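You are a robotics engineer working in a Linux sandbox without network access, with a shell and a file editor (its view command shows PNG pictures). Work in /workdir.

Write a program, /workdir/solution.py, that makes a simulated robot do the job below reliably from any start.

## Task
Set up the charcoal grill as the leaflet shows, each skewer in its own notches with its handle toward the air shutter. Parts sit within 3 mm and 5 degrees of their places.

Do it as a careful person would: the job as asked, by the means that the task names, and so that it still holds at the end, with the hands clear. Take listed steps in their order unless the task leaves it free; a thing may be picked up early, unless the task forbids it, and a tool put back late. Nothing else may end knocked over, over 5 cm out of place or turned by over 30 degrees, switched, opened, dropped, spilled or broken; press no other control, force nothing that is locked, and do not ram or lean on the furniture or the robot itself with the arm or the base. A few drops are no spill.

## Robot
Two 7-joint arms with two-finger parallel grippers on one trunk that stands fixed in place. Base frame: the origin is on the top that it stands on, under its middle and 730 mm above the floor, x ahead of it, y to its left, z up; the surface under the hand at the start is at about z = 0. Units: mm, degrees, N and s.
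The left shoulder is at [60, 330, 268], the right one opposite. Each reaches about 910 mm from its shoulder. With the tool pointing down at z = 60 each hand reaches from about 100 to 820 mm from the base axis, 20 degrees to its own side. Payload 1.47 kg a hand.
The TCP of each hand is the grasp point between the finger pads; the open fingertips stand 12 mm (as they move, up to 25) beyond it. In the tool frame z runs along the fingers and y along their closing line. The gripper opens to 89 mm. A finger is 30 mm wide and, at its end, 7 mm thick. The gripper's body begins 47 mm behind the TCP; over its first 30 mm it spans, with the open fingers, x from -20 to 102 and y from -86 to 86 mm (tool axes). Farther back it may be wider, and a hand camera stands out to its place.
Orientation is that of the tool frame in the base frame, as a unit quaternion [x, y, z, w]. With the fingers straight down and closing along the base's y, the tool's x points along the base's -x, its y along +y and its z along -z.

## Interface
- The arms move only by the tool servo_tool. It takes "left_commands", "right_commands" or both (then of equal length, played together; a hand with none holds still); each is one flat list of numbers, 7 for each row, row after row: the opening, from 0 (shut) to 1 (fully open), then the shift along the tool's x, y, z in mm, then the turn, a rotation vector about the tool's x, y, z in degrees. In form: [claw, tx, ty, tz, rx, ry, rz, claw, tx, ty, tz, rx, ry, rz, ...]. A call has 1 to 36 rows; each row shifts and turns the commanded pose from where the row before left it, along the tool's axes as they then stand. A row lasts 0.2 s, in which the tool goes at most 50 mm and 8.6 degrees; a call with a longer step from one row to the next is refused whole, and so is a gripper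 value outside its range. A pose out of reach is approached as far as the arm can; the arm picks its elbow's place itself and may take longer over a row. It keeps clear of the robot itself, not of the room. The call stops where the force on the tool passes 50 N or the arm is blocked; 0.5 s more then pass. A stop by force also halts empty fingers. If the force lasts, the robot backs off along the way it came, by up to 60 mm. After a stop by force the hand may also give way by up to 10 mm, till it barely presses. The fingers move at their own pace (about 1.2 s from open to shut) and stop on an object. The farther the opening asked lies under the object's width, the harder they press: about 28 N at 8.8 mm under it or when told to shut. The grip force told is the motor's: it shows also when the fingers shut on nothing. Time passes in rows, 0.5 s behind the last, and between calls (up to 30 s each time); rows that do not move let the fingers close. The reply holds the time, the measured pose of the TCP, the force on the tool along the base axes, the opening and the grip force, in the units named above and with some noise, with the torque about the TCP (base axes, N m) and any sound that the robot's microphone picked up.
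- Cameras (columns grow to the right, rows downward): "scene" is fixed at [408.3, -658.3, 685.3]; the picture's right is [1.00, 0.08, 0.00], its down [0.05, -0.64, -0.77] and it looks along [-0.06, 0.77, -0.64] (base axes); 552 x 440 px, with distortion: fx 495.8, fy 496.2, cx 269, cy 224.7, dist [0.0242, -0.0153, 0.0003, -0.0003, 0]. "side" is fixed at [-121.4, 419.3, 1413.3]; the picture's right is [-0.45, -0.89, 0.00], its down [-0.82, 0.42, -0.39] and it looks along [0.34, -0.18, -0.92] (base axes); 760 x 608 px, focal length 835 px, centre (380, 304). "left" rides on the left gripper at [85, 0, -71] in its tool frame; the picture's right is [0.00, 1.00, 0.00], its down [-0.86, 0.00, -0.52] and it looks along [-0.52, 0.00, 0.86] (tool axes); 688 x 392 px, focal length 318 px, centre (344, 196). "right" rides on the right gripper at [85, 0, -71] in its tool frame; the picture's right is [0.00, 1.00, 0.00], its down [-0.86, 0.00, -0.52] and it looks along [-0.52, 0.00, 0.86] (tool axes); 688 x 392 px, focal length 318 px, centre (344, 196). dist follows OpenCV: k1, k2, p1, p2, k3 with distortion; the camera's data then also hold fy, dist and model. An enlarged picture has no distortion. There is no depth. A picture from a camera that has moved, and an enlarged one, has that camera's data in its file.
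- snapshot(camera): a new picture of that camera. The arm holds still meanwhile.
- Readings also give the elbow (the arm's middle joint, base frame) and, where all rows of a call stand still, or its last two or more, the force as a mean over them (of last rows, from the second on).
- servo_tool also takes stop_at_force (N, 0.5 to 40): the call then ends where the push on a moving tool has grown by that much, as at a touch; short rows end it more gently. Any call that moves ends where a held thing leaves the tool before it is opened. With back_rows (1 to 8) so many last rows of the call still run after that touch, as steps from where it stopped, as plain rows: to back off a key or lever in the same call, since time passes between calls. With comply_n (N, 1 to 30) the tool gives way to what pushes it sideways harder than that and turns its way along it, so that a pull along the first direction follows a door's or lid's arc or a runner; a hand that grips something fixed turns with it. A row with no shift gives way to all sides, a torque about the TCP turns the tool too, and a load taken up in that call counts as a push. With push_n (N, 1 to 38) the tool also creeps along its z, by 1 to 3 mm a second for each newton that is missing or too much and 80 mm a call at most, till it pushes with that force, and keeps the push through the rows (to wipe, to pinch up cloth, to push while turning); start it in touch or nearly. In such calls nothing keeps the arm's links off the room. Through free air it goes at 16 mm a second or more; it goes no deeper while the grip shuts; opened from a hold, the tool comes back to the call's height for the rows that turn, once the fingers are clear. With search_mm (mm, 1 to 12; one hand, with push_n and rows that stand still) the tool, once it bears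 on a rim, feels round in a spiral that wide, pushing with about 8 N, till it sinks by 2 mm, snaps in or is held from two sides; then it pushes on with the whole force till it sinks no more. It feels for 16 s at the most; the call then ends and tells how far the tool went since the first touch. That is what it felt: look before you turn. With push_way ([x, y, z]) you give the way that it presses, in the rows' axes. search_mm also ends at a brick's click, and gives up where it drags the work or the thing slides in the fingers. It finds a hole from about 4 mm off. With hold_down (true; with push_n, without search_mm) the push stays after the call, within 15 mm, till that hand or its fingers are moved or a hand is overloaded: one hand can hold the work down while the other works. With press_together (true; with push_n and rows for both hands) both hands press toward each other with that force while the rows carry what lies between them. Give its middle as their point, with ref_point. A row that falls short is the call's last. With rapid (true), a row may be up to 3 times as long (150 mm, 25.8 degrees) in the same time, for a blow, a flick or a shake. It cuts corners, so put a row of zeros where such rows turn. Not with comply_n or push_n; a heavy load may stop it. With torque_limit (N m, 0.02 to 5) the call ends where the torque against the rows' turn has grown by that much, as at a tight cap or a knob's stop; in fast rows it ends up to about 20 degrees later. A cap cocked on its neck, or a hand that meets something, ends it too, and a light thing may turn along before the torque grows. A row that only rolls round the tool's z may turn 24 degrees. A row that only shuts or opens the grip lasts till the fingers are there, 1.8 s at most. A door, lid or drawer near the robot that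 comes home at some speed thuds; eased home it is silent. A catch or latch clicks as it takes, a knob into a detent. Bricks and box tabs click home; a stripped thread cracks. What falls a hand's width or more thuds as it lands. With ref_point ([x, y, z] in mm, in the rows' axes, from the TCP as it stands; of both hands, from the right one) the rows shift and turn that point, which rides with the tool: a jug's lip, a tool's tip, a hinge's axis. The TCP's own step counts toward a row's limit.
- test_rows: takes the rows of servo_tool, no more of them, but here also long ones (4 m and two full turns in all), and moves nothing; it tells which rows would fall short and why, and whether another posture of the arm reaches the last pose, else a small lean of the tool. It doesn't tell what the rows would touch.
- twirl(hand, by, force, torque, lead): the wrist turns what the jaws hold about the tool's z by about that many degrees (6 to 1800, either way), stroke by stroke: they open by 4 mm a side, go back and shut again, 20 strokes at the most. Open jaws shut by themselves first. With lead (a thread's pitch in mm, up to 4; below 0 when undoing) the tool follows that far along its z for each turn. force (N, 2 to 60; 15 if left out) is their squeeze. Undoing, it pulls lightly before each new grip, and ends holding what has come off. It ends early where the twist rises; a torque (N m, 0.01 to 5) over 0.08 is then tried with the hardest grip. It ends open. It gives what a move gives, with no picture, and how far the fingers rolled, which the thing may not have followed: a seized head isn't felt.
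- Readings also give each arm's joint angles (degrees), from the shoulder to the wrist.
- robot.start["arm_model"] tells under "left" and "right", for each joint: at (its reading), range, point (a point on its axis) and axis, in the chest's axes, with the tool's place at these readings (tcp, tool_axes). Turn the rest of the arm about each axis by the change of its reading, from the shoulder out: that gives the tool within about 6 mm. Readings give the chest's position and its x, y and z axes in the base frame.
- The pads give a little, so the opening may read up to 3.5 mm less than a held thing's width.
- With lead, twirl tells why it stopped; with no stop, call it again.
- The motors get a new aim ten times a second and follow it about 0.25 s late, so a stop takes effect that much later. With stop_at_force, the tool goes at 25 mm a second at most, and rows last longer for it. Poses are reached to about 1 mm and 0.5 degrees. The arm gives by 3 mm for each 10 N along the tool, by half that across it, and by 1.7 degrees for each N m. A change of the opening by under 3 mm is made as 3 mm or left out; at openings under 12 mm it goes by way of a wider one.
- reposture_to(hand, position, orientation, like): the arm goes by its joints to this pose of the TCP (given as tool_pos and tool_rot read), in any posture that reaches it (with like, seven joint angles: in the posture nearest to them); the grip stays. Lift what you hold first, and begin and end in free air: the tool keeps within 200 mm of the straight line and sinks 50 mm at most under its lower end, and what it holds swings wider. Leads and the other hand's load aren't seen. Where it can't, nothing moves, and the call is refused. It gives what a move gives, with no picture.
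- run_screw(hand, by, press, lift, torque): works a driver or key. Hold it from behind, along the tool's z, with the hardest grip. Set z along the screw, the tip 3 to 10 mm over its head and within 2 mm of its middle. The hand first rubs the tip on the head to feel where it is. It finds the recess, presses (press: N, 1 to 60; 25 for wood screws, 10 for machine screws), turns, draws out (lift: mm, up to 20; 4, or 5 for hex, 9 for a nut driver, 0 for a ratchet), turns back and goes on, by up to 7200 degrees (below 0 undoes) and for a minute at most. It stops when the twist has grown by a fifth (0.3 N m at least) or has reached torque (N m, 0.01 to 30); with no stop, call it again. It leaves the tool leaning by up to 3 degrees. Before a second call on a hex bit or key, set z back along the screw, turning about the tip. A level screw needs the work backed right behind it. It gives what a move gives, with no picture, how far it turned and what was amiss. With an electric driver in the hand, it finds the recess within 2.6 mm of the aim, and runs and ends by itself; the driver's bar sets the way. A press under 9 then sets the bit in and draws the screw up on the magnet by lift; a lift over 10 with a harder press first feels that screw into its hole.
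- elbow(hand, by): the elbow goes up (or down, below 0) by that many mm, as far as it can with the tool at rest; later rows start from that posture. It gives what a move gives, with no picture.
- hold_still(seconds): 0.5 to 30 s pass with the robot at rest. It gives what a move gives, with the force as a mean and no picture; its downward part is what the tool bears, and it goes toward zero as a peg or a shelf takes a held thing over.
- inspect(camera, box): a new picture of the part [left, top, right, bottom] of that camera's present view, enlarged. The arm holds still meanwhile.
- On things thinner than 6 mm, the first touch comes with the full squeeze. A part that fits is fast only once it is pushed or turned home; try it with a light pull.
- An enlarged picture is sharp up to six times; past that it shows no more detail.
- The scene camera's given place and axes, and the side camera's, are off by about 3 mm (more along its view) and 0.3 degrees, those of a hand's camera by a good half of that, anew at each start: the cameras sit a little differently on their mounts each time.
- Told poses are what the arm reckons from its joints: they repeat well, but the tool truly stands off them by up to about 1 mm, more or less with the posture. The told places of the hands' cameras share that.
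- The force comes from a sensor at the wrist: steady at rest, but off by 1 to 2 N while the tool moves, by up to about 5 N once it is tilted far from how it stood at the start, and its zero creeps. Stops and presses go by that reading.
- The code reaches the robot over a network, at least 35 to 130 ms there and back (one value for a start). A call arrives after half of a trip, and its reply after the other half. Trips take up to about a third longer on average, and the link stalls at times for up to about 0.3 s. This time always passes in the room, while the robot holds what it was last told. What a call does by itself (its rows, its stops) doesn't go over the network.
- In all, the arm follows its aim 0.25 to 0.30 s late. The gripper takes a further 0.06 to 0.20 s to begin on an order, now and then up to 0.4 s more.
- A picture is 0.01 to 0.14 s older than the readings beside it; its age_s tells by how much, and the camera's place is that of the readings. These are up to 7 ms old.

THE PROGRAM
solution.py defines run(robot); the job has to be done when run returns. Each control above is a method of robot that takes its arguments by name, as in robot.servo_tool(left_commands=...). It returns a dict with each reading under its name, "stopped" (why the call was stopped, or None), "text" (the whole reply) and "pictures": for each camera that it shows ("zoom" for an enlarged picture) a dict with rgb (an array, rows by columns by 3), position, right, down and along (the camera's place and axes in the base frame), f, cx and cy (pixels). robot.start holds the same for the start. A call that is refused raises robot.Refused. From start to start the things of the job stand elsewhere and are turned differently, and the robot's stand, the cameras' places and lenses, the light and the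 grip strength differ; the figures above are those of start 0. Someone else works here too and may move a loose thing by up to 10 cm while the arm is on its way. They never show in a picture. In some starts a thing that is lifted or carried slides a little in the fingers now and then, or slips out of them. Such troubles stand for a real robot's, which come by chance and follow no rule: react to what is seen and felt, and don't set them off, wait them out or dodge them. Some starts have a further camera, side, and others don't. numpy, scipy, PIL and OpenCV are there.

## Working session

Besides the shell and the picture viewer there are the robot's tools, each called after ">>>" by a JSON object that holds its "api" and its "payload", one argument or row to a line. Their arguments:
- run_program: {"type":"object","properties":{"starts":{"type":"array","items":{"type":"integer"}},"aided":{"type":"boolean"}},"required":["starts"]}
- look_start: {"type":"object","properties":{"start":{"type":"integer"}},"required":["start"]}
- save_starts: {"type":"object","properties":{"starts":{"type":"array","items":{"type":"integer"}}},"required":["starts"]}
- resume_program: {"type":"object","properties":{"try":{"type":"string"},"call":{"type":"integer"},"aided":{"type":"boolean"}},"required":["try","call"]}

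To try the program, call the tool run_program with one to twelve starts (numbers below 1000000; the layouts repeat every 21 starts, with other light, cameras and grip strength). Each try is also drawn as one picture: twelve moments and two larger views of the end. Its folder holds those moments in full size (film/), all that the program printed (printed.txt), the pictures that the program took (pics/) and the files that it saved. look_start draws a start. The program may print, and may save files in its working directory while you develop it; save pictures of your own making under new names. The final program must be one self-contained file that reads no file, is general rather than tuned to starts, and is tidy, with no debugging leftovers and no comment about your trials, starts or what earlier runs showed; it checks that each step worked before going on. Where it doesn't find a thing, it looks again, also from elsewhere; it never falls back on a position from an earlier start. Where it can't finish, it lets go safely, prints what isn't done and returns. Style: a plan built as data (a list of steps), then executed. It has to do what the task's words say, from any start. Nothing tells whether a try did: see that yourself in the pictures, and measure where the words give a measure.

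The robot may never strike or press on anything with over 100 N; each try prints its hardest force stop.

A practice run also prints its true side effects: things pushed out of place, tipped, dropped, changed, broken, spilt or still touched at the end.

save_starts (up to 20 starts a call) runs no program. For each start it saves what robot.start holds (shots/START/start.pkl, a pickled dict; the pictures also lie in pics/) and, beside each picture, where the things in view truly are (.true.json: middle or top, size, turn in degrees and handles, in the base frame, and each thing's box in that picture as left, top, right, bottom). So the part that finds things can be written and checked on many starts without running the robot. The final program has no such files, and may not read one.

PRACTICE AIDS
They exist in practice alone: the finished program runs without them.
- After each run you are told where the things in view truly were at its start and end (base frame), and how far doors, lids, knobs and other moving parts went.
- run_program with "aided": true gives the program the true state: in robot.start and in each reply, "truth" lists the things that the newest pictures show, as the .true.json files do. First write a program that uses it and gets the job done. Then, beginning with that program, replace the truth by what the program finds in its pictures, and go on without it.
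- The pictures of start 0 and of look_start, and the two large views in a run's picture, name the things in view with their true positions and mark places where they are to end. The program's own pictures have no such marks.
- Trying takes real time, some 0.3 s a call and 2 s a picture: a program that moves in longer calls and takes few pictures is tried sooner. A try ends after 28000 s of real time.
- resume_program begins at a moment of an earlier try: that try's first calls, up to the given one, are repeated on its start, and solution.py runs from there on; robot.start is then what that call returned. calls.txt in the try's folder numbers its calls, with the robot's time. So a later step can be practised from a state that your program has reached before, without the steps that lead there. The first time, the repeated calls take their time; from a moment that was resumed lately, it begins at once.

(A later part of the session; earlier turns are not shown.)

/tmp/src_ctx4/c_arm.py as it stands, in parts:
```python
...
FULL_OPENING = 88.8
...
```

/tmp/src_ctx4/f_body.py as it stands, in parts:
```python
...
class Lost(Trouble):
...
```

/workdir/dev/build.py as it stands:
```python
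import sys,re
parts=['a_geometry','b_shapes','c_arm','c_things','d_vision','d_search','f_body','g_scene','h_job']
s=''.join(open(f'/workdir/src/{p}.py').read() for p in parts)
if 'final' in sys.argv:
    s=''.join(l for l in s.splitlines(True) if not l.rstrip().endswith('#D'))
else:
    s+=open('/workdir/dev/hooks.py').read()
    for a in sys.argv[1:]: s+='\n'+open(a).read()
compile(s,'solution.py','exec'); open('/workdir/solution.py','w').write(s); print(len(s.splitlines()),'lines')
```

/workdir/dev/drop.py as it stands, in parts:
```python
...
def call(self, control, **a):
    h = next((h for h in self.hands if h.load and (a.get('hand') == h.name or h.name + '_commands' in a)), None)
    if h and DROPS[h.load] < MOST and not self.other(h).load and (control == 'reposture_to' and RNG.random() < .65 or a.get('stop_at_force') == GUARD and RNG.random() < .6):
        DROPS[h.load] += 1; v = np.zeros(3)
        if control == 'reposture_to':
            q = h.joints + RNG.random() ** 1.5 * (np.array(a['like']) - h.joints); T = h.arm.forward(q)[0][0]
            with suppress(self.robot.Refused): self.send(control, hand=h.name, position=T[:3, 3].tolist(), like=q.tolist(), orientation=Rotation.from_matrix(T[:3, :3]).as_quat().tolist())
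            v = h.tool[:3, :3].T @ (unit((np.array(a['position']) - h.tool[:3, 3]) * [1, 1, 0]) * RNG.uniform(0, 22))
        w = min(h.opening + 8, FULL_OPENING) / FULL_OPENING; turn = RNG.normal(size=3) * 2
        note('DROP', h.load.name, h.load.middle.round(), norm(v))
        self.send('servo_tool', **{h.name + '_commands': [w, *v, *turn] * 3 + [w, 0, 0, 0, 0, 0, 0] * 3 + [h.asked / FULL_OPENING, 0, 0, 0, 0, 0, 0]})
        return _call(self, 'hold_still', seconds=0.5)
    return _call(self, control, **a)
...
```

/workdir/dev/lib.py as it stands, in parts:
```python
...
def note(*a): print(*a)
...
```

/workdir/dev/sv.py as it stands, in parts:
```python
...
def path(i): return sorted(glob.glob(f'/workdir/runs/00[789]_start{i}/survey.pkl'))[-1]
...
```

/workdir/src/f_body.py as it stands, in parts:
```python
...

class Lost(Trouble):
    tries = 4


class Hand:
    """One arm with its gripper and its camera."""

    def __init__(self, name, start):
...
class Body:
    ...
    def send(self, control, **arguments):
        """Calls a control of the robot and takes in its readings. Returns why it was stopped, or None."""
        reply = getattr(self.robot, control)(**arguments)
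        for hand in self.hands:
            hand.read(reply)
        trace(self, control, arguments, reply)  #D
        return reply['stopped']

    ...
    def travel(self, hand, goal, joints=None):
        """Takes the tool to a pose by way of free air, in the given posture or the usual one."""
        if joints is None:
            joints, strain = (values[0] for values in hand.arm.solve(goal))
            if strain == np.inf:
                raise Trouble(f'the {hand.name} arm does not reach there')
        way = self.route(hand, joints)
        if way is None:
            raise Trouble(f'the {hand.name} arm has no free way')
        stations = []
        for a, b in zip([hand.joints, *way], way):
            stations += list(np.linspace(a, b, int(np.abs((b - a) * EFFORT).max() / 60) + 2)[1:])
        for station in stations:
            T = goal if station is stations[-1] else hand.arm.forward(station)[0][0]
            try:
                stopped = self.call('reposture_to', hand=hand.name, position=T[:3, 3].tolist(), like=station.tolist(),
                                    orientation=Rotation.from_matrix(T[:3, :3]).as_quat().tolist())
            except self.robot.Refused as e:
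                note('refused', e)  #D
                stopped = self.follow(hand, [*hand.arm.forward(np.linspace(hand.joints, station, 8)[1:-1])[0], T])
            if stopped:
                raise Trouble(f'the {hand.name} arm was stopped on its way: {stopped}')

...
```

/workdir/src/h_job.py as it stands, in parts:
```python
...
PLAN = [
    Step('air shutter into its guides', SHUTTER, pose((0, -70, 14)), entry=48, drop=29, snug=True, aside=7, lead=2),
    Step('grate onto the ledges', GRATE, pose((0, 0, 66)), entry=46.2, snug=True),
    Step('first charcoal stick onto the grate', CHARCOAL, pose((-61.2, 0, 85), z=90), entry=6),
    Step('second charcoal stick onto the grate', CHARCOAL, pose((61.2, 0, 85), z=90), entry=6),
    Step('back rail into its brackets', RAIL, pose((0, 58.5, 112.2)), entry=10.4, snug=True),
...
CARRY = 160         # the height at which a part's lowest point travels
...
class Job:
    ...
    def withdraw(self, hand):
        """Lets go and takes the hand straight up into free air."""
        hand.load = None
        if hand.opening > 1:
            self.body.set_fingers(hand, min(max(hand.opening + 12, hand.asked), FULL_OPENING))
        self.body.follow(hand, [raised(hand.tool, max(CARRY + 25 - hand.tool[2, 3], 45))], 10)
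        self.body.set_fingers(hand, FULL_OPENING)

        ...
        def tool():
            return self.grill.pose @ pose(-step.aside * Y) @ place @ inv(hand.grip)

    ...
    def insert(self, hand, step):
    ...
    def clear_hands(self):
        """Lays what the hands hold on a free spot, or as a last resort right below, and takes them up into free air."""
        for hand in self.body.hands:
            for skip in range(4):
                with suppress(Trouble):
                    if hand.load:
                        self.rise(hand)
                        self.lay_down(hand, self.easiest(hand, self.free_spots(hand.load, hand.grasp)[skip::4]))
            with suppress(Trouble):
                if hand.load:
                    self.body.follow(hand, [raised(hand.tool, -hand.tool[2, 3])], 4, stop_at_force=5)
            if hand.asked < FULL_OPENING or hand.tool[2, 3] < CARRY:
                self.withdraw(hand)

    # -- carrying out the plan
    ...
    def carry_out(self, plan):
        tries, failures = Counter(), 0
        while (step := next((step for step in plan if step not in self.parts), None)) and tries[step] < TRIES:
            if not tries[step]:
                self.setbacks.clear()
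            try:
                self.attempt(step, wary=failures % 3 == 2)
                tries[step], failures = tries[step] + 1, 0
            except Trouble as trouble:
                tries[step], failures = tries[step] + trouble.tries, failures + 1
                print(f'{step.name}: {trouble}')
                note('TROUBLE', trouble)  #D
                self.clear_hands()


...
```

```bash
cd /workdir; cut -c1-170 runs/041_start26/log.txt | head -50
```

```text
[239 562s] seen air shutter [760.  104.1   1.6] 148.3 up [-0.01 -1.   -0.  ] 0.22
[239 562s] choose air shutter left 0 0 cost inf pick [ inf 10.9] put [0.5 0.5]
[239 562s] stage right 24 [ 483.   -231.84    1.5 ] 22.09
[252 588s] from above [-0.  0.  0. -0.  0.  0.]
[256 596s] before grasp [ 0.22  0.07 -0.49  0.17 -0.21  0.14] 0.18
[258 601s] at grasp [ 0.42 -0.35  1.31  0.24 -0.06 -0.07]
[261 604s] squeeze [23.0, 23.8] 18.0
[264 608s] in hand [ 0.79  0.1  -0.13] [0.17 0.88 0.17] 0.17 0.19 [ 0.4 -1.  -1. ]
[272 628s] laid [ 0.25 -3.21  0.61 -0.1   0.07  0.14]
[281 643s] seen air shutter [ 482.3 -230.9    2.5] 29.8 up [ 0.01 -1.   -0.01] 0.35
[281 643s] choose air shutter left 4 0 cost 0.5 pick [0. 0.] put [0.5 0.5]
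[293 668s] from above [-0.31  0.19 -0.27 -0.04  0.06  0.2 ]
[297 678s] before grasp [-0.03  0.2   0.1   0.3   0.07  0.13] 0.37
[299 682s] at grasp [-0.51 -0.26 -0.17 -0.17 -0.14  0.34]
[302 685s] squeeze [24.2, 24.4] 13.9
[305 688s] in hand [-0.44  0.26  0.06] [-0.5  -0.27 -0.14] 0.34 0.35 [ 0.3  0.1 -1.8]
[306 692s] meeting [314.84 -11.07 211.85] 155.0 0 1.47
[316 707s] to take [ 0.17  1.2   0.15  0.79 -0.04  0.07] 0.18
[319 712s] to take [-0.2   0.46 -0.05 -1.44 -0.13  0.17] 0.19
[323 718s] squeeze [23.5, 24.1] 63.9
[333 734s] in hand [-1.45 -1.91  0.2 ] [ 0.07 -0.07 -0.1 ] 0.23 0.34 [ 1.7  0.3 -3.2]
[333 734s] grill [ 0.62  0.49  0.09 -0.04  0.    0.07] 0.24
[336 740s] in hand [-1.44 -1.8   0.1 ] [ 0.07 -0.07 -0.1 ] 0.22 0.31 [ 1.8  0.3 -3.2]
[336 740s] grill [-0.31  0.28  0.22 -0.06  0.01 -0.04] 0.27
[338 742s] entry [-0.29 -0.15  0.12 -0.13  0.2  -0.15] [ 1.9  0.1 -3.2] [-0.02  0.41 -0.01]
[339 743s] leant [ 0.3  -0.11  0.06  0.2  -0.22  0.02] [ 0.8  0.4 -2.8] [-0.07  0.45  0.05]
[340 748s] lowered [-0.01  0.48 -2.05  0.34 -0.22  0.02] [ 1.5  0.2 -3.5] [-0.02  0.42 -0.01]
[357 779s] PLACED air shutter into its guides [ 0.06 -0.44 -0.08  0.59 -0.06 -0.58] 0.31 1.0
[357 779s] cpu 11.66
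```

```bash
cd /workdir; python3 - <<'E'
import sys; sys.path.insert(0,'/workdir/dev'); from ed import *
sub('body','''class Lost(Trouble):
    tries = 4
''','''class Lost(Trouble):
    tries = 4


class Refusal(Trouble):
    """The robot did not take a call."""
''')
sub('body','''        reply = getattr(self.robot, control)(**arguments)
''','''        try:
            reply = getattr(self.robot, control)(**arguments)
        except self.robot.Refused as reason:
            raise Refusal(f'{control} was refused: {reason}') from reason
''')
sub('body','''            except self.robot.Refused as e:
                note('refused', e)  #D
''','''            except Refusal:
                note('refused')  #D
''')
sub('job','''            if hand.asked < FULL_OPENING or hand.tool[2, 3] < CARRY:
                self.withdraw(hand)
''','''            with suppress(Trouble):
                if hand.asked < FULL_OPENING or hand.tool[2, 3] < CARRY:
                    self.withdraw(hand)
''')
sub('job','''    except Trouble as trouble:
        print(trouble)
    job.clear_hands()
    missing = [step.name for step in PLAN if step not in job.parts]
    print('Not done: ' + '; '.join(missing) if missing else 'The grill is set up.')''','''    except Exception as reason:
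        print(f'Giving up: {reason}')
        note(traceback.format_exc())  #D
    job.clear_hands()
    missing = [step.name for step in PLAN if step not in job.parts]
    print('Not done: ' + '; '.join(missing) if missing else 'The grill is set up.')''')
sub('dev/drop.py',"with suppress(self.robot.Refused):","with suppress(Refusal):")
E
dev/py dev/t_sim.py 7 | tail -1; python3 dev/build.py dev/drop.py
```

```text
7 done 9 calls 299 staged [] {} [] 15s
2072 lines
```

>>> {"api": "run_program", "payload": {
  "starts": [27,28,29,30],
  "aided": true
}}

```text
start 27: the program ran to its end; ended at 3545 s after 1892 calls; force stops 0; side effects: grill rail1 was dropped, not set down; grill rail0 was dropped, not set down; grill coal0 was dropped, not set down; grill grate was dropped, not set down; grill shutter was dropped, not set down; grill coal1 was dropped, not set down; picture: runs/042_start27/film.png
truly, at the start (base frame, mm): clay table grill middle [257.0, 248.0, 62.0], turned -92.0 degrees; iron fire grate middle [106.0, 595.0, 16.0], turned -22.0 degrees; air shutter middle [255.0, -235.0, 4.0], turned 141.0 degrees; notched rail middle [481.0, 357.0, 12.0], turned 80.0 degrees; charcoal stick middle [403.0, 148.0, 13.0], turned -114.0 degrees; notched rail middle [464.0, 644.0, 12.0], turned 83.0 degrees; charcoal stick middle [502.0, -126.0, 13.0], turned 148.0 degrees; chicken skewer middle [397.0, -187.0, 13.0], turned 6.0 degrees; pepper skewer middle [165.0, -80.0, 20.0], turned 100.0 degrees; meatball skewer middle [187.0, 65.0, 13.0], turned -103.0 degrees; shutter stand middle [445.0, 15.0, 20.0], turned -90.0 degrees; skewer plate middle [249.0, -80.0, 5.0], turned -95.0 degrees
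truly, at the end (base frame, mm): clay table grill middle [256.0, 248.0, 62.0], turned -92.0 degrees; iron fire grate middle [260.0, 248.0, 82.0], turned 88.0 degrees; air shutter middle [179.0, 251.0, 60.0], turned -92.0 degrees; notched rail middle [319.0, 246.0, 124.0], turned -92.0 degrees; charcoal stick middle [262.0, 309.0, 84.0], turned 88.0 degrees; notched rail middle [202.0, 250.0, 124.0], turned 88.0 degrees; charcoal stick middle [259.0, 187.0, 84.0], turned -92.0 degrees; chicken skewer middle [250.0, 313.0, 129.0], turned 88.0 degrees; pepper skewer middle [247.0, 248.0, 129.0], turned -92.0 degrees; meatball skewer middle [244.0, 183.0, 129.0], turned 88.0 degrees; shutter stand middle [449.0, 9.0, 20.0], turned -87.0 degrees; skewer plate middle [249.0, -80.0, 5.0], turned -95.0 degrees
air shutter into its guides: the left arm falls short
air shutter into its guides: the air shutter or something beside it has been moved
air shutter into its guides: the air shutter slipped out of the fingers
grate onto the ledges: the grate has been moved
grate onto the ledges: the grate slipped out of the fingers
grate onto the ledges: the fingers met something beside the grate
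grate onto the ledges: the fingers met something beside the grate
grate onto the ledges: the grate does not go in
first charcoal stick onto the grate: the charcoal stick slipped out of the fingers
second charcoal stick onto the grate: the charcoal stick slipped out of the fingers
back rail into its brackets: the rail slipped out of the fingers
back rail into its brackets: the rail slipped out of the fingers
back rail into its brackets: the fingers missed the rail
back rail into its brackets: the fingers missed the rail
back rail into its brackets: the fingers missed the rail
back rail into its brackets: the rail slipped out of the fingers
back rail into its brackets: the rail slipped out of the fingers
back rail into its brackets: the fingers missed the rail
back rail into its brackets: the rail has slid in the fingers
back rail into its brackets: the rail slipped out of the fingers
front rail into its brackets: the rail slipped out of the fingers
front rail into its brackets: the fingers missed the rail
front rail into its brackets: the fingers missed the rail
front rail into its brackets: the left arm has no free way
front rail into its brackets: the fingers missed the rail
front rail into its brackets: the rail has slid in the fingers
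front rail into its brackets: the fingers missed the rail
front rail into its brackets: the rail slipped out of the fingers
front rail into its brackets: the fingers missed the rail
chicken skewer into the left notches: the chicken skewer slipped out of the fingers
chicken skewer into the left notches: the right arm falls short
pepper skewer into the middle notches: the pepper skewer slipped out of the fingers
meatball skewer into the right notches: the meatball skewer slipped out of the fingers
The grill is set up.

start 28: the program ran to its end; ended at 1997 s after 1186 calls; force stops 5, the hardest at 95 N; side effects: grill meatball broken; grill rail1 was dropped, not set down; grill coal1 was dropped, not set down; grill shutter was dropped, not set down; grill grate was dropped, not set down; grill rail0 was dropped, not set down; picture: runs/042_start28/film.png
truly, at the start (base frame, mm): clay table grill middle [244.0, 192.0, 62.0], turned -99.0 degrees; iron fire grate middle [146.0, 518.0, 16.0], turned 63.0 degrees; air shutter middle [502.0, 17.0, 4.0], turned -158.0 degrees; notched rail middle [334.0, 515.0, 20.0], turned -81.0 degrees; charcoal stick middle [449.0, -132.0, 13.0], turned 28.0 degrees; notched rail middle [382.0, 522.0, 20.0], turned -81.0 degrees; charcoal stick middle [490.0, -54.0, 13.0], turned -164.0 degrees; chicken skewer middle [229.0, -85.0, 21.0], turned -79.0 degrees; pepper skewer middle [191.0, -219.0, 21.0], turned 91.0 degrees; meatball skewer middle [465.0, 162.0, 13.0], turned -74.0 degrees; shutter stand middle [395.0, -35.0, 20.0], turned -90.0 degrees; skewer plate middle [232.0, -158.0, 5.0], turned -93.0 degrees
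truly, at the end (base frame, mm): clay table grill middle [244.0, 192.0, 62.0], turned -99.0 degrees; iron fire grate middle [249.0, 192.0, 82.0], turned -99.0 degrees; air shutter middle [167.0, 204.0, 60.0], turned -99.0 degrees; notched rail middle [305.0, 183.0, 124.0], turned 81.0 degrees; charcoal stick middle [238.0, 132.0, 84.0], turned 81.0 degrees; notched rail middle [190.0, 201.0, 124.0], turned -99.0 degrees; charcoal stick middle [258.0, 252.0, 84.0], turned -99.0 degrees; chicken skewer middle [245.0, 258.0, 129.0], turned 81.0 degrees; pepper skewer middle [234.0, 194.0, 129.0], turned -9.0 degrees; meatball skewer middle [224.0, 130.0, 129.0], turned 96.0 degrees; shutter stand middle [394.0, -37.0, 20.0], turned -92.0 degrees; skewer plate middle [232.0, -158.0, 5.0], turned -93.0 degrees
air shutter into its guides: the air shutter slipped out of the fingers
grate onto the ledges: the grate slipped out of the fingers
first charcoal stick onto the grate: the charcoal stick slipped out of the fingers
first charcoal stick onto the grate: the charcoal stick slipped out of the fingers
first charcoal stick onto the grate: the charcoal stick slipped out of the fingers
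back rail into its brackets: the rail slipped out of the fingers
front rail into its brackets: the rail slipped out of the fingers
chicken skewer into the left notches: the left arm was stopped on its way: stopped (left hand): the force on the tool passed its limit at 73 N (the readings are from after the stop); the commanded pose is now the measured one
chicken skewer into the left notches: the left arm was stopped on its way: stopped (left hand): the force on the tool passed its limit at 50 N (the readings are from after the stop); the commanded pose is now the measured one
chicken skewer into the left notches: the left arm was stopped on its way: stopped (left hand): the force on the tool passed its limit at 51 N (the readings are from after the stop); the commanded pose is now the measured one
chicken skewer into the left notches: the left arm was stopped on its way: stopped (left hand): the force on the tool passed its limit at 61 N (the readings are from after the stop); the commanded pose is now the measured one
chicken skewer into the left notches: the chicken skewer slipped out of the fingers
pepper skewer into the middle notches: the pepper skewer slipped out of the fingers
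meatball skewer into the right notches: the right arm was stopped on its way: stopped (right hand): the force on the tool passed its limit at 95 N (the readings are from after the stop); the commanded pose is now the measured one
meatball skewer into the right notches: the meatball skewer slipped out of the fingers
meatball skewer into the right notches: the fingers missed the meatball skewer
The grill is set up.

start 29: the program ran to its end; ended at 1933 s after 938 calls; force stops 0; side effects: grill coal1 was dropped, not set down; grill rail0 was dropped, not set down; grill coal0 was dropped, not set down; grill shutter was dropped, not set down; grill rail1 was dropped, not set down; picture: runs/042_start29/film.png
truly, at the start (base frame, mm): clay table grill middle [268.0, 190.0, 62.0], turned -89.0 degrees; iron fire grate middle [206.0, 577.0, 16.0], turned 37.0 degrees; air shutter middle [570.0, 71.0, 4.0], turned 172.0 degrees; notched rail middle [395.0, 522.0, 20.0], turned -81.0 degrees; charcoal stick middle [557.0, -124.0, 13.0], turned -90.0 degrees; notched rail middle [442.0, 529.0, 20.0], turned -81.0 degrees; charcoal stick middle [484.0, -160.0, 13.0], turned -7.0 degrees; chicken skewer middle [258.0, -115.0, 21.0], turned -88.0 degrees; pepper skewer middle [544.0, -257.0, 13.0], turned -92.0 degrees; meatball skewer middle [241.0, -24.0, 21.0], turned -87.0 degrees; shutter stand middle [445.0, -35.0, 20.0], turned -90.0 degrees; skewer plate middle [259.0, -90.0, 5.0], turned -87.0 degrees
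truly, at the end (base frame, mm): clay table grill middle [268.0, 190.0, 62.0], turned -89.0 degrees; iron fire grate middle [273.0, 190.0, 82.0], turned 91.0 degrees; air shutter middle [190.0, 189.0, 60.0], turned -89.0 degrees; notched rail middle [330.0, 192.0, 124.0], turned -89.0 degrees; charcoal stick middle [273.0, 130.0, 84.0], turned 91.0 degrees; notched rail middle [366.0, 261.0, 3.0], turned -89.0 degrees; charcoal stick middle [270.0, 252.0, 84.0], turned -89.0 degrees; chicken skewer middle [258.0, -115.0, 21.0], turned -88.0 degrees; pepper skewer middle [544.0, -257.0, 13.0], turned -92.0 degrees; meatball skewer middle [241.0, -24.0, 21.0], turned -87.0 degrees; leaflet middle [634.0, 400.0, 133.0], turned -84.0 degrees; shutter stand middle [446.0, -37.0, 20.0], turned -87.0 degrees; rail holder middle [418.0, 525.0, 9.0], turned -81.0 degrees; skewer plate middle [259.0, -90.0, 5.0], turned -87.0 degrees
air shutter into its guides: the air shutter slipped out of the fingers
grate onto the ledges: the grate slipped out of the fingers
first charcoal stick onto the grate: the charcoal stick slipped out of the fingers
second charcoal stick onto the grate: the charcoal stick slipped out of the fingers
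back rail into its brackets: the rail slipped out of the fingers
back rail into its brackets: the fingers missed the rail
front rail into its brackets: the rail slipped out of the fingers
Not done: front rail into its brackets; chicken skewer into the left notches; pepper skewer into the middle notches; meatball skewer into the right notches

start 30: the program ran to its end; ended at 1956 s after 1082 calls; force stops 0; side effects: grill shutter was dropped, not set down; grill coal1 was dropped, not set down; grill grate was dropped, not set down; grill rail1 was dropped, not set down; grill rail0 was dropped, not set down; grill coal0 was dropped, not set down; picture: runs/042_start30/film.png
truly, at the start (base frame, mm): clay table grill middle [281.0, 180.0, 62.0], turned -1.0 degrees; iron fire grate middle [210.0, 491.0, 16.0], turned 92.0 degrees; air shutter middle [145.0, 26.0, 4.0], turned 44.0 degrees; notched rail middle [340.0, 423.0, 20.0], turned -79.0 degrees; charcoal stick middle [430.0, -325.0, 13.0], turned -56.0 degrees; notched rail middle [115.0, 541.0, 12.0], turned -90.0 degrees; charcoal stick middle [460.0, 44.0, 13.0], turned 29.0 degrees; chicken skewer middle [288.0, -273.0, 21.0], turned -139.0 degrees; pepper skewer middle [587.0, -40.0, 13.0], turned 78.0 degrees; meatball skewer middle [208.0, -134.0, 21.0], turned -73.0 degrees; leaflet middle [583.0, 304.0, 133.0], turned -91.0 degrees; shutter stand middle [395.0, -85.0, 20.0], turned -90.0 degrees; skewer plate middle [240.0, -194.0, 5.0], turned -73.0 degrees; rail holder middle [363.0, 428.0, 9.0], turned -79.0 degrees
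truly, at the end (base frame, mm): clay table grill middle [281.0, 181.0, 62.0], turned -1.0 degrees; iron fire grate middle [281.0, 184.0, 82.0], turned -1.0 degrees; air shutter middle [279.0, 103.0, 60.0], turned -1.0 degrees; notched rail middle [281.0, 244.0, 124.0], turned 179.0 degrees; charcoal stick middle [343.0, 185.0, 84.0], turned -1.0 degrees; notched rail middle [280.0, 126.0, 124.0], turned 179.0 degrees; charcoal stick middle [220.0, 186.0, 84.0], turned 180.0 degrees; chicken skewer middle [215.0, 171.0, 129.0], turned -1.0 degrees; pepper skewer middle [280.0, 170.0, 129.0], turned -1.0 degrees; meatball skewer middle [345.0, 168.0, 129.0], turned -1.0 degrees; shutter stand middle [394.0, -85.0, 20.0], turned -90.0 degrees; leaflet middle [583.0, 304.0, 133.0], turned -91.0 degrees; rail holder middle [362.0, 427.0, 9.0], turned -79.0 degrees
air shutter into its guides: the air shutter slipped out of the fingers
air shutter into its guides: the air shutter has been moved
grate onto the ledges: the grate slipped out of the fingers
first charcoal stick onto the grate: the charcoal stick slipped out of the fingers
second charcoal stick onto the grate: the charcoal stick slipped out of the fingers
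back rail into its brackets: the rail slipped out of the fingers
back rail into its brackets: the fingers missed the rail
back rail into its brackets: the fingers missed the rail
front rail into its brackets: the rail slipped out of the fingers
chicken skewer into the left notches: the chicken skewer slipped out of the fingers
pepper skewer into the middle notches: the pepper skewer slipped out of the fingers
meatball skewer into the right notches: the meatball skewer slipped out of the fingers
The grill is set up.
```

```bash
cd /workdir; grep -n "" runs/042_start28/log.txt | sed -n '/front rail/,$p' | grep -v "still\|in hand\|squeeze" | cut -c1-200 | tail -75
```

```text
213:[804 1407s] PLACED front rail into its brackets [-0.55  1.58  0.94  0.56  0.06 -0.03] 0.19 1.0
219:[811 1421s] STOPPED reposture_to stopped (left hand): the force on the tool passed its limit at 73 N (the readings are from after the stop); the commanded pose is now the measured one
220:[811 1421s] TROUBLE the left arm was stopped on its way: stopped (left hand): the force on the tool passed its limit at 73 N (the readings are from after the stop); the commanded pose is now the m
221:[812 1423s] STOPPED reposture_to stopped (left hand): the force on the tool passed its limit at 50 N (the readings are from after the stop); the commanded pose is now the measured one
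222:[812 1423s] TROUBLE the left arm was stopped on its way: stopped (left hand): the force on the tool passed its limit at 50 N (the readings are from after the stop); the commanded pose is now the m
223:[813 1424s] STOPPED reposture_to stopped (left hand): the force on the tool passed its limit at 51 N (the readings are from after the stop); the commanded pose is now the measured one
224:[813 1424s] TROUBLE the left arm was stopped on its way: stopped (left hand): the force on the tool passed its limit at 51 N (the readings are from after the stop); the commanded pose is now the m
225:[814 1425s] STOPPED reposture_to stopped (left hand): the force on the tool passed its limit at 61 N (the readings are from after the stop); the commanded pose is now the measured one
226:[814 1425s] TROUBLE the left arm was stopped on its way: stopped (left hand): the force on the tool passed its limit at 61 N (the readings are from after the stop); the commanded pose is now the m
227:[821 1434s] seen chicken skewer [237. -83.  23.] up [0.   0.01 1.  ] 0.34 | true ([229.0, -85.0, 21.0], -79.0, 0) 9
228:[821 1434s] choose chicken skewer right 2 0 cost 1.3 pick [0.  0.2] put [1.1 1.1]
229:[832 1456s] from above [ 0.  0.  0. -0.  0.  0.]
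230:[836 1464s] before grasp [ 0.36 -0.22  0.03  0.17  0.    0.05] 0.31
231:[840 1469s] at grasp [ 0.19 -0.3   0.17 -0.09 -0.16 -0.11]
234:[848 1479s] DROP chicken skewer [241. -74. 176.] 19.7
236:[852 1485s] TROUBLE the chicken skewer slipped out of the fingers
237:[860 1495s] seen chicken skewer [235. -12.  12.] up [-0.01  0.01  1.  ] 0.37 | true ([227.0, -12.0, 13.0], 89.0, 135) 8
238:[860 1495s] choose chicken skewer left 7 0 cost 2.6 pick [0.  1.1] put [1.3 2.2]
239:[871 1519s] from above [ 0.  0.  0.  0.  0. -0.]
240:[875 1527s] before grasp [ 0.34 -0.46  0.08 -0.56  0.    0.16] 0.21
241:[877 1531s] at grasp [-0.71 -0.26 -0.04 -0.03 -0.2  -0.01]
245:[888 1546s] grill [ 0.27  1.41 -0.1  -0.01  0.    0.16] 0.23
247:[891 1551s] grill [-0.18 -0.03  0.03  0.    0.01  0.2 ] 0.24
248:[896 1555s] entry [ 0.29 -0.57  0.35  0.18 -0.24 -0.03] [-0.1  0.1  0.4] [-0.02  0.01 -0.01]
249:[897 1558s] lowered [-0.2   0.09  1.29 -0.33  0.17 -0.09] [-0.2  0.1  0.3] [-0.03  0.01 -0.03]
250:[906 1569s] PLACED chicken skewer into the left notches [ 0.36  0.81  0.07 -0.25  0.03  0.08] 0.32 1.0
257:[914 1583s] seen pepper skewer [ 181. -219.   23.] up [-0.  0.  1.] 0.42 | true ([191.0, -219.0, 21.0], 91.0, 0) 10
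258:[914 1583s] choose pepper skewer left 0 0 cost 1.0 pick [0.  1.4] put [1.  0.1]
259:[918 1589s] from above [-0. -0. -0.  0.  0.  0.]
260:[922 1598s] before grasp [-0.48  0.05  0.14 -0.79  0.    0.17] 0.37
261:[926 1603s] at grasp [ 0.31  0.17 -0.66  0.09 -0.07 -0.29]
264:[935 1615s] DROP pepper skewer [ 222. -118.  267.] 7.46
266:[939 1621s] TROUBLE the pepper skewer slipped out of the fingers
267:[948 1634s] seen pepper skewer [ 249. -129.   21.] up [-0.    0.01  1.  ] 0.37 | true ([254.0, -121.0, 22.0], -32.0, 135) 9
268:[948 1634s] choose pepper skewer left 2 0 cost 3.3 pick [ 1.2 10. ] put [2.1 1. ]
269:[951 1642s] from above [ 0. -0.  0.  0. -0. -0.]
270:[955 1650s] before grasp [ 0.62 -0.48  0.14 -1.33 -0.   -0.09] 0.27
271:[958 1654s] at grasp [-0.45  0.63  0.47 -0.03  0.05 -0.19]
275:[969 1669s] grill [ 0.3   0.66 -0.11 -0.    0.   -0.03] 0.18
277:[972 1674s] grill [ 0.07 -1.77  0.07  0.01  0.   -0.03] 0.19
278:[974 1676s] entry [-0.49  0.03 -0.13 -0.05  0.11  0.04] [0.  0.  0.8] [-0.01 -0.01 -0.01]
279:[975 1679s] lowered [ 0.07  0.32  2.37 -0.05  0.11  0.04] [-0.2  0.6  0.9] [-0.01 -0.02  0.  ]
280:[984 1691s] PLACED pepper skewer into the middle notches [ 0.25 -0.61 -0.06 -0.01 -0.02 -0.01] 0.37 1.0
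288:[991 1701s] seen meatball skewer [469. 163.  13.] up [0. 0. 1.] 0.37 | true ([462.0, 161.0, 13.0], -72.0, 0) 8
289:[991 1701s] choose meatball skewer right 50 0 cost 0.0 pick [0. 0.] put [0. 0.]
290:[1000 1718s] STOPPED reposture_to stopped (right hand): the force on the tool passed its limit at 95 N (the readings are from after the stop); the commanded pose is now the measured one
291:[1000 1718s] TROUBLE the right arm was stopped on its way: stopped (right hand): the force on the tool passed its limit at 95 N (the readings are from after the stop); the commanded pose is now th
292:[1013 1738s] seen meatball skewer [469. 163.  14.] up [0.   0.01 1.  ] 0.39 | true ([462.0, 161.0, 13.0], -72.0, 0) 8
293:[1013 1738s] choose meatball skewer left 0 0 cost 0.0 pick [0. 1.] put [0. 1.]
294:[1016 1745s] from above [-0.46 -0.1  -0.05  0.68  0.    0.09]
295:[1020 1753s] before grasp [ 0.48  0.2  -0.01 -0.6   0.   -0.01] 0.36
296:[1022 1756s] at grasp [-0.12 -0.16  0.28 -0.31  0.06 -0.11]
299:[1033 1770s] DROP meatball skewer [447. 151. 179.] 20.72
301:[1040 1779s] TROUBLE the meatball skewer slipped out of the fingers
302:[1050 1794s] seen meatball skewer [434. 172.  12.] up [0. 0. 1.] 0.3 | true ([426.0, 171.0, 13.0], -166.0, 90) 8
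303:[1050 1794s] choose meatball skewer right 55 0 cost 2.0 pick [1. 1.] put [1. 1.]
304:[1060 1815s] from above [-0.38 -0.22 -0.08 -0.58 -0.   -0.03]
305:[1064 1823s] before grasp [-0.42  0.51  0.08  0.38 -0.    0.02] 0.3
306:[1067 1828s] at grasp [-0.06  0.3  -0.09  0.13 -0.02 -0.1 ]
308:[1075 1837s] STOPPED servo_tool stopped in row 1 (right hand): the held thing left the tool; the commanded pose is now the measured one
310:[1082 1845s] STOPPED servo_tool stopped in row 1 (right hand): the held thing left the tool; the commanded pose is now the measured one
312:[1088 1852s] TROUBLE the fingers missed the meatball skewer
313:[1105 1882s] seen meatball skewer [434. 173.  12.] up [0. 0. 1.] 0.18 | true ([427.0, 171.0, 13.0], 106.0, 90) 7
314:[1105 1882s] choose meatball skewer left 52 0 cost 2.4 pick [1.2 2.2] put [1. 2.]
315:[1108 1890s] from above [ 0.33  0.48 -0.08 -0.25  0.   -0.01]
316:[1112 1899s] before grasp [-0.01 -0.73  0.13  0.58  0.   -0.  ] 0.18
317:[1117 1905s] at grasp [ 0.19 -0.42  0.61 -0.21 -0.24  0.14]
325:[1154 1947s] grill [ 0.55 -0.47 -0.19  0.   -0.    0.11] 0.27
328:[1162 1957s] grill [-0.11  0.3  -0.01  0.03  0.   -0.03] 0.28
330:[1169 1965s] entry [ 0.36 -0.13 -0.11  0.13  0.12  0.01] [ 0.  -0.4  0.7] [ 0.05 -0.03 -0.03]
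331:[1170 1967s] lowered [-0.29  0.17 -1.91  0.13  0.12  0.01] [ 0.1 -0.4  1. ] [ 0.03 -0.03 -0.02]
332:[1186 1997s] PLACED meatball skewer into the right notches [-0.03  0.58 -0.48 -0.4  -0.    0.18] 0.31 1.0
341:[1186 1997s] cpu 210.77
```

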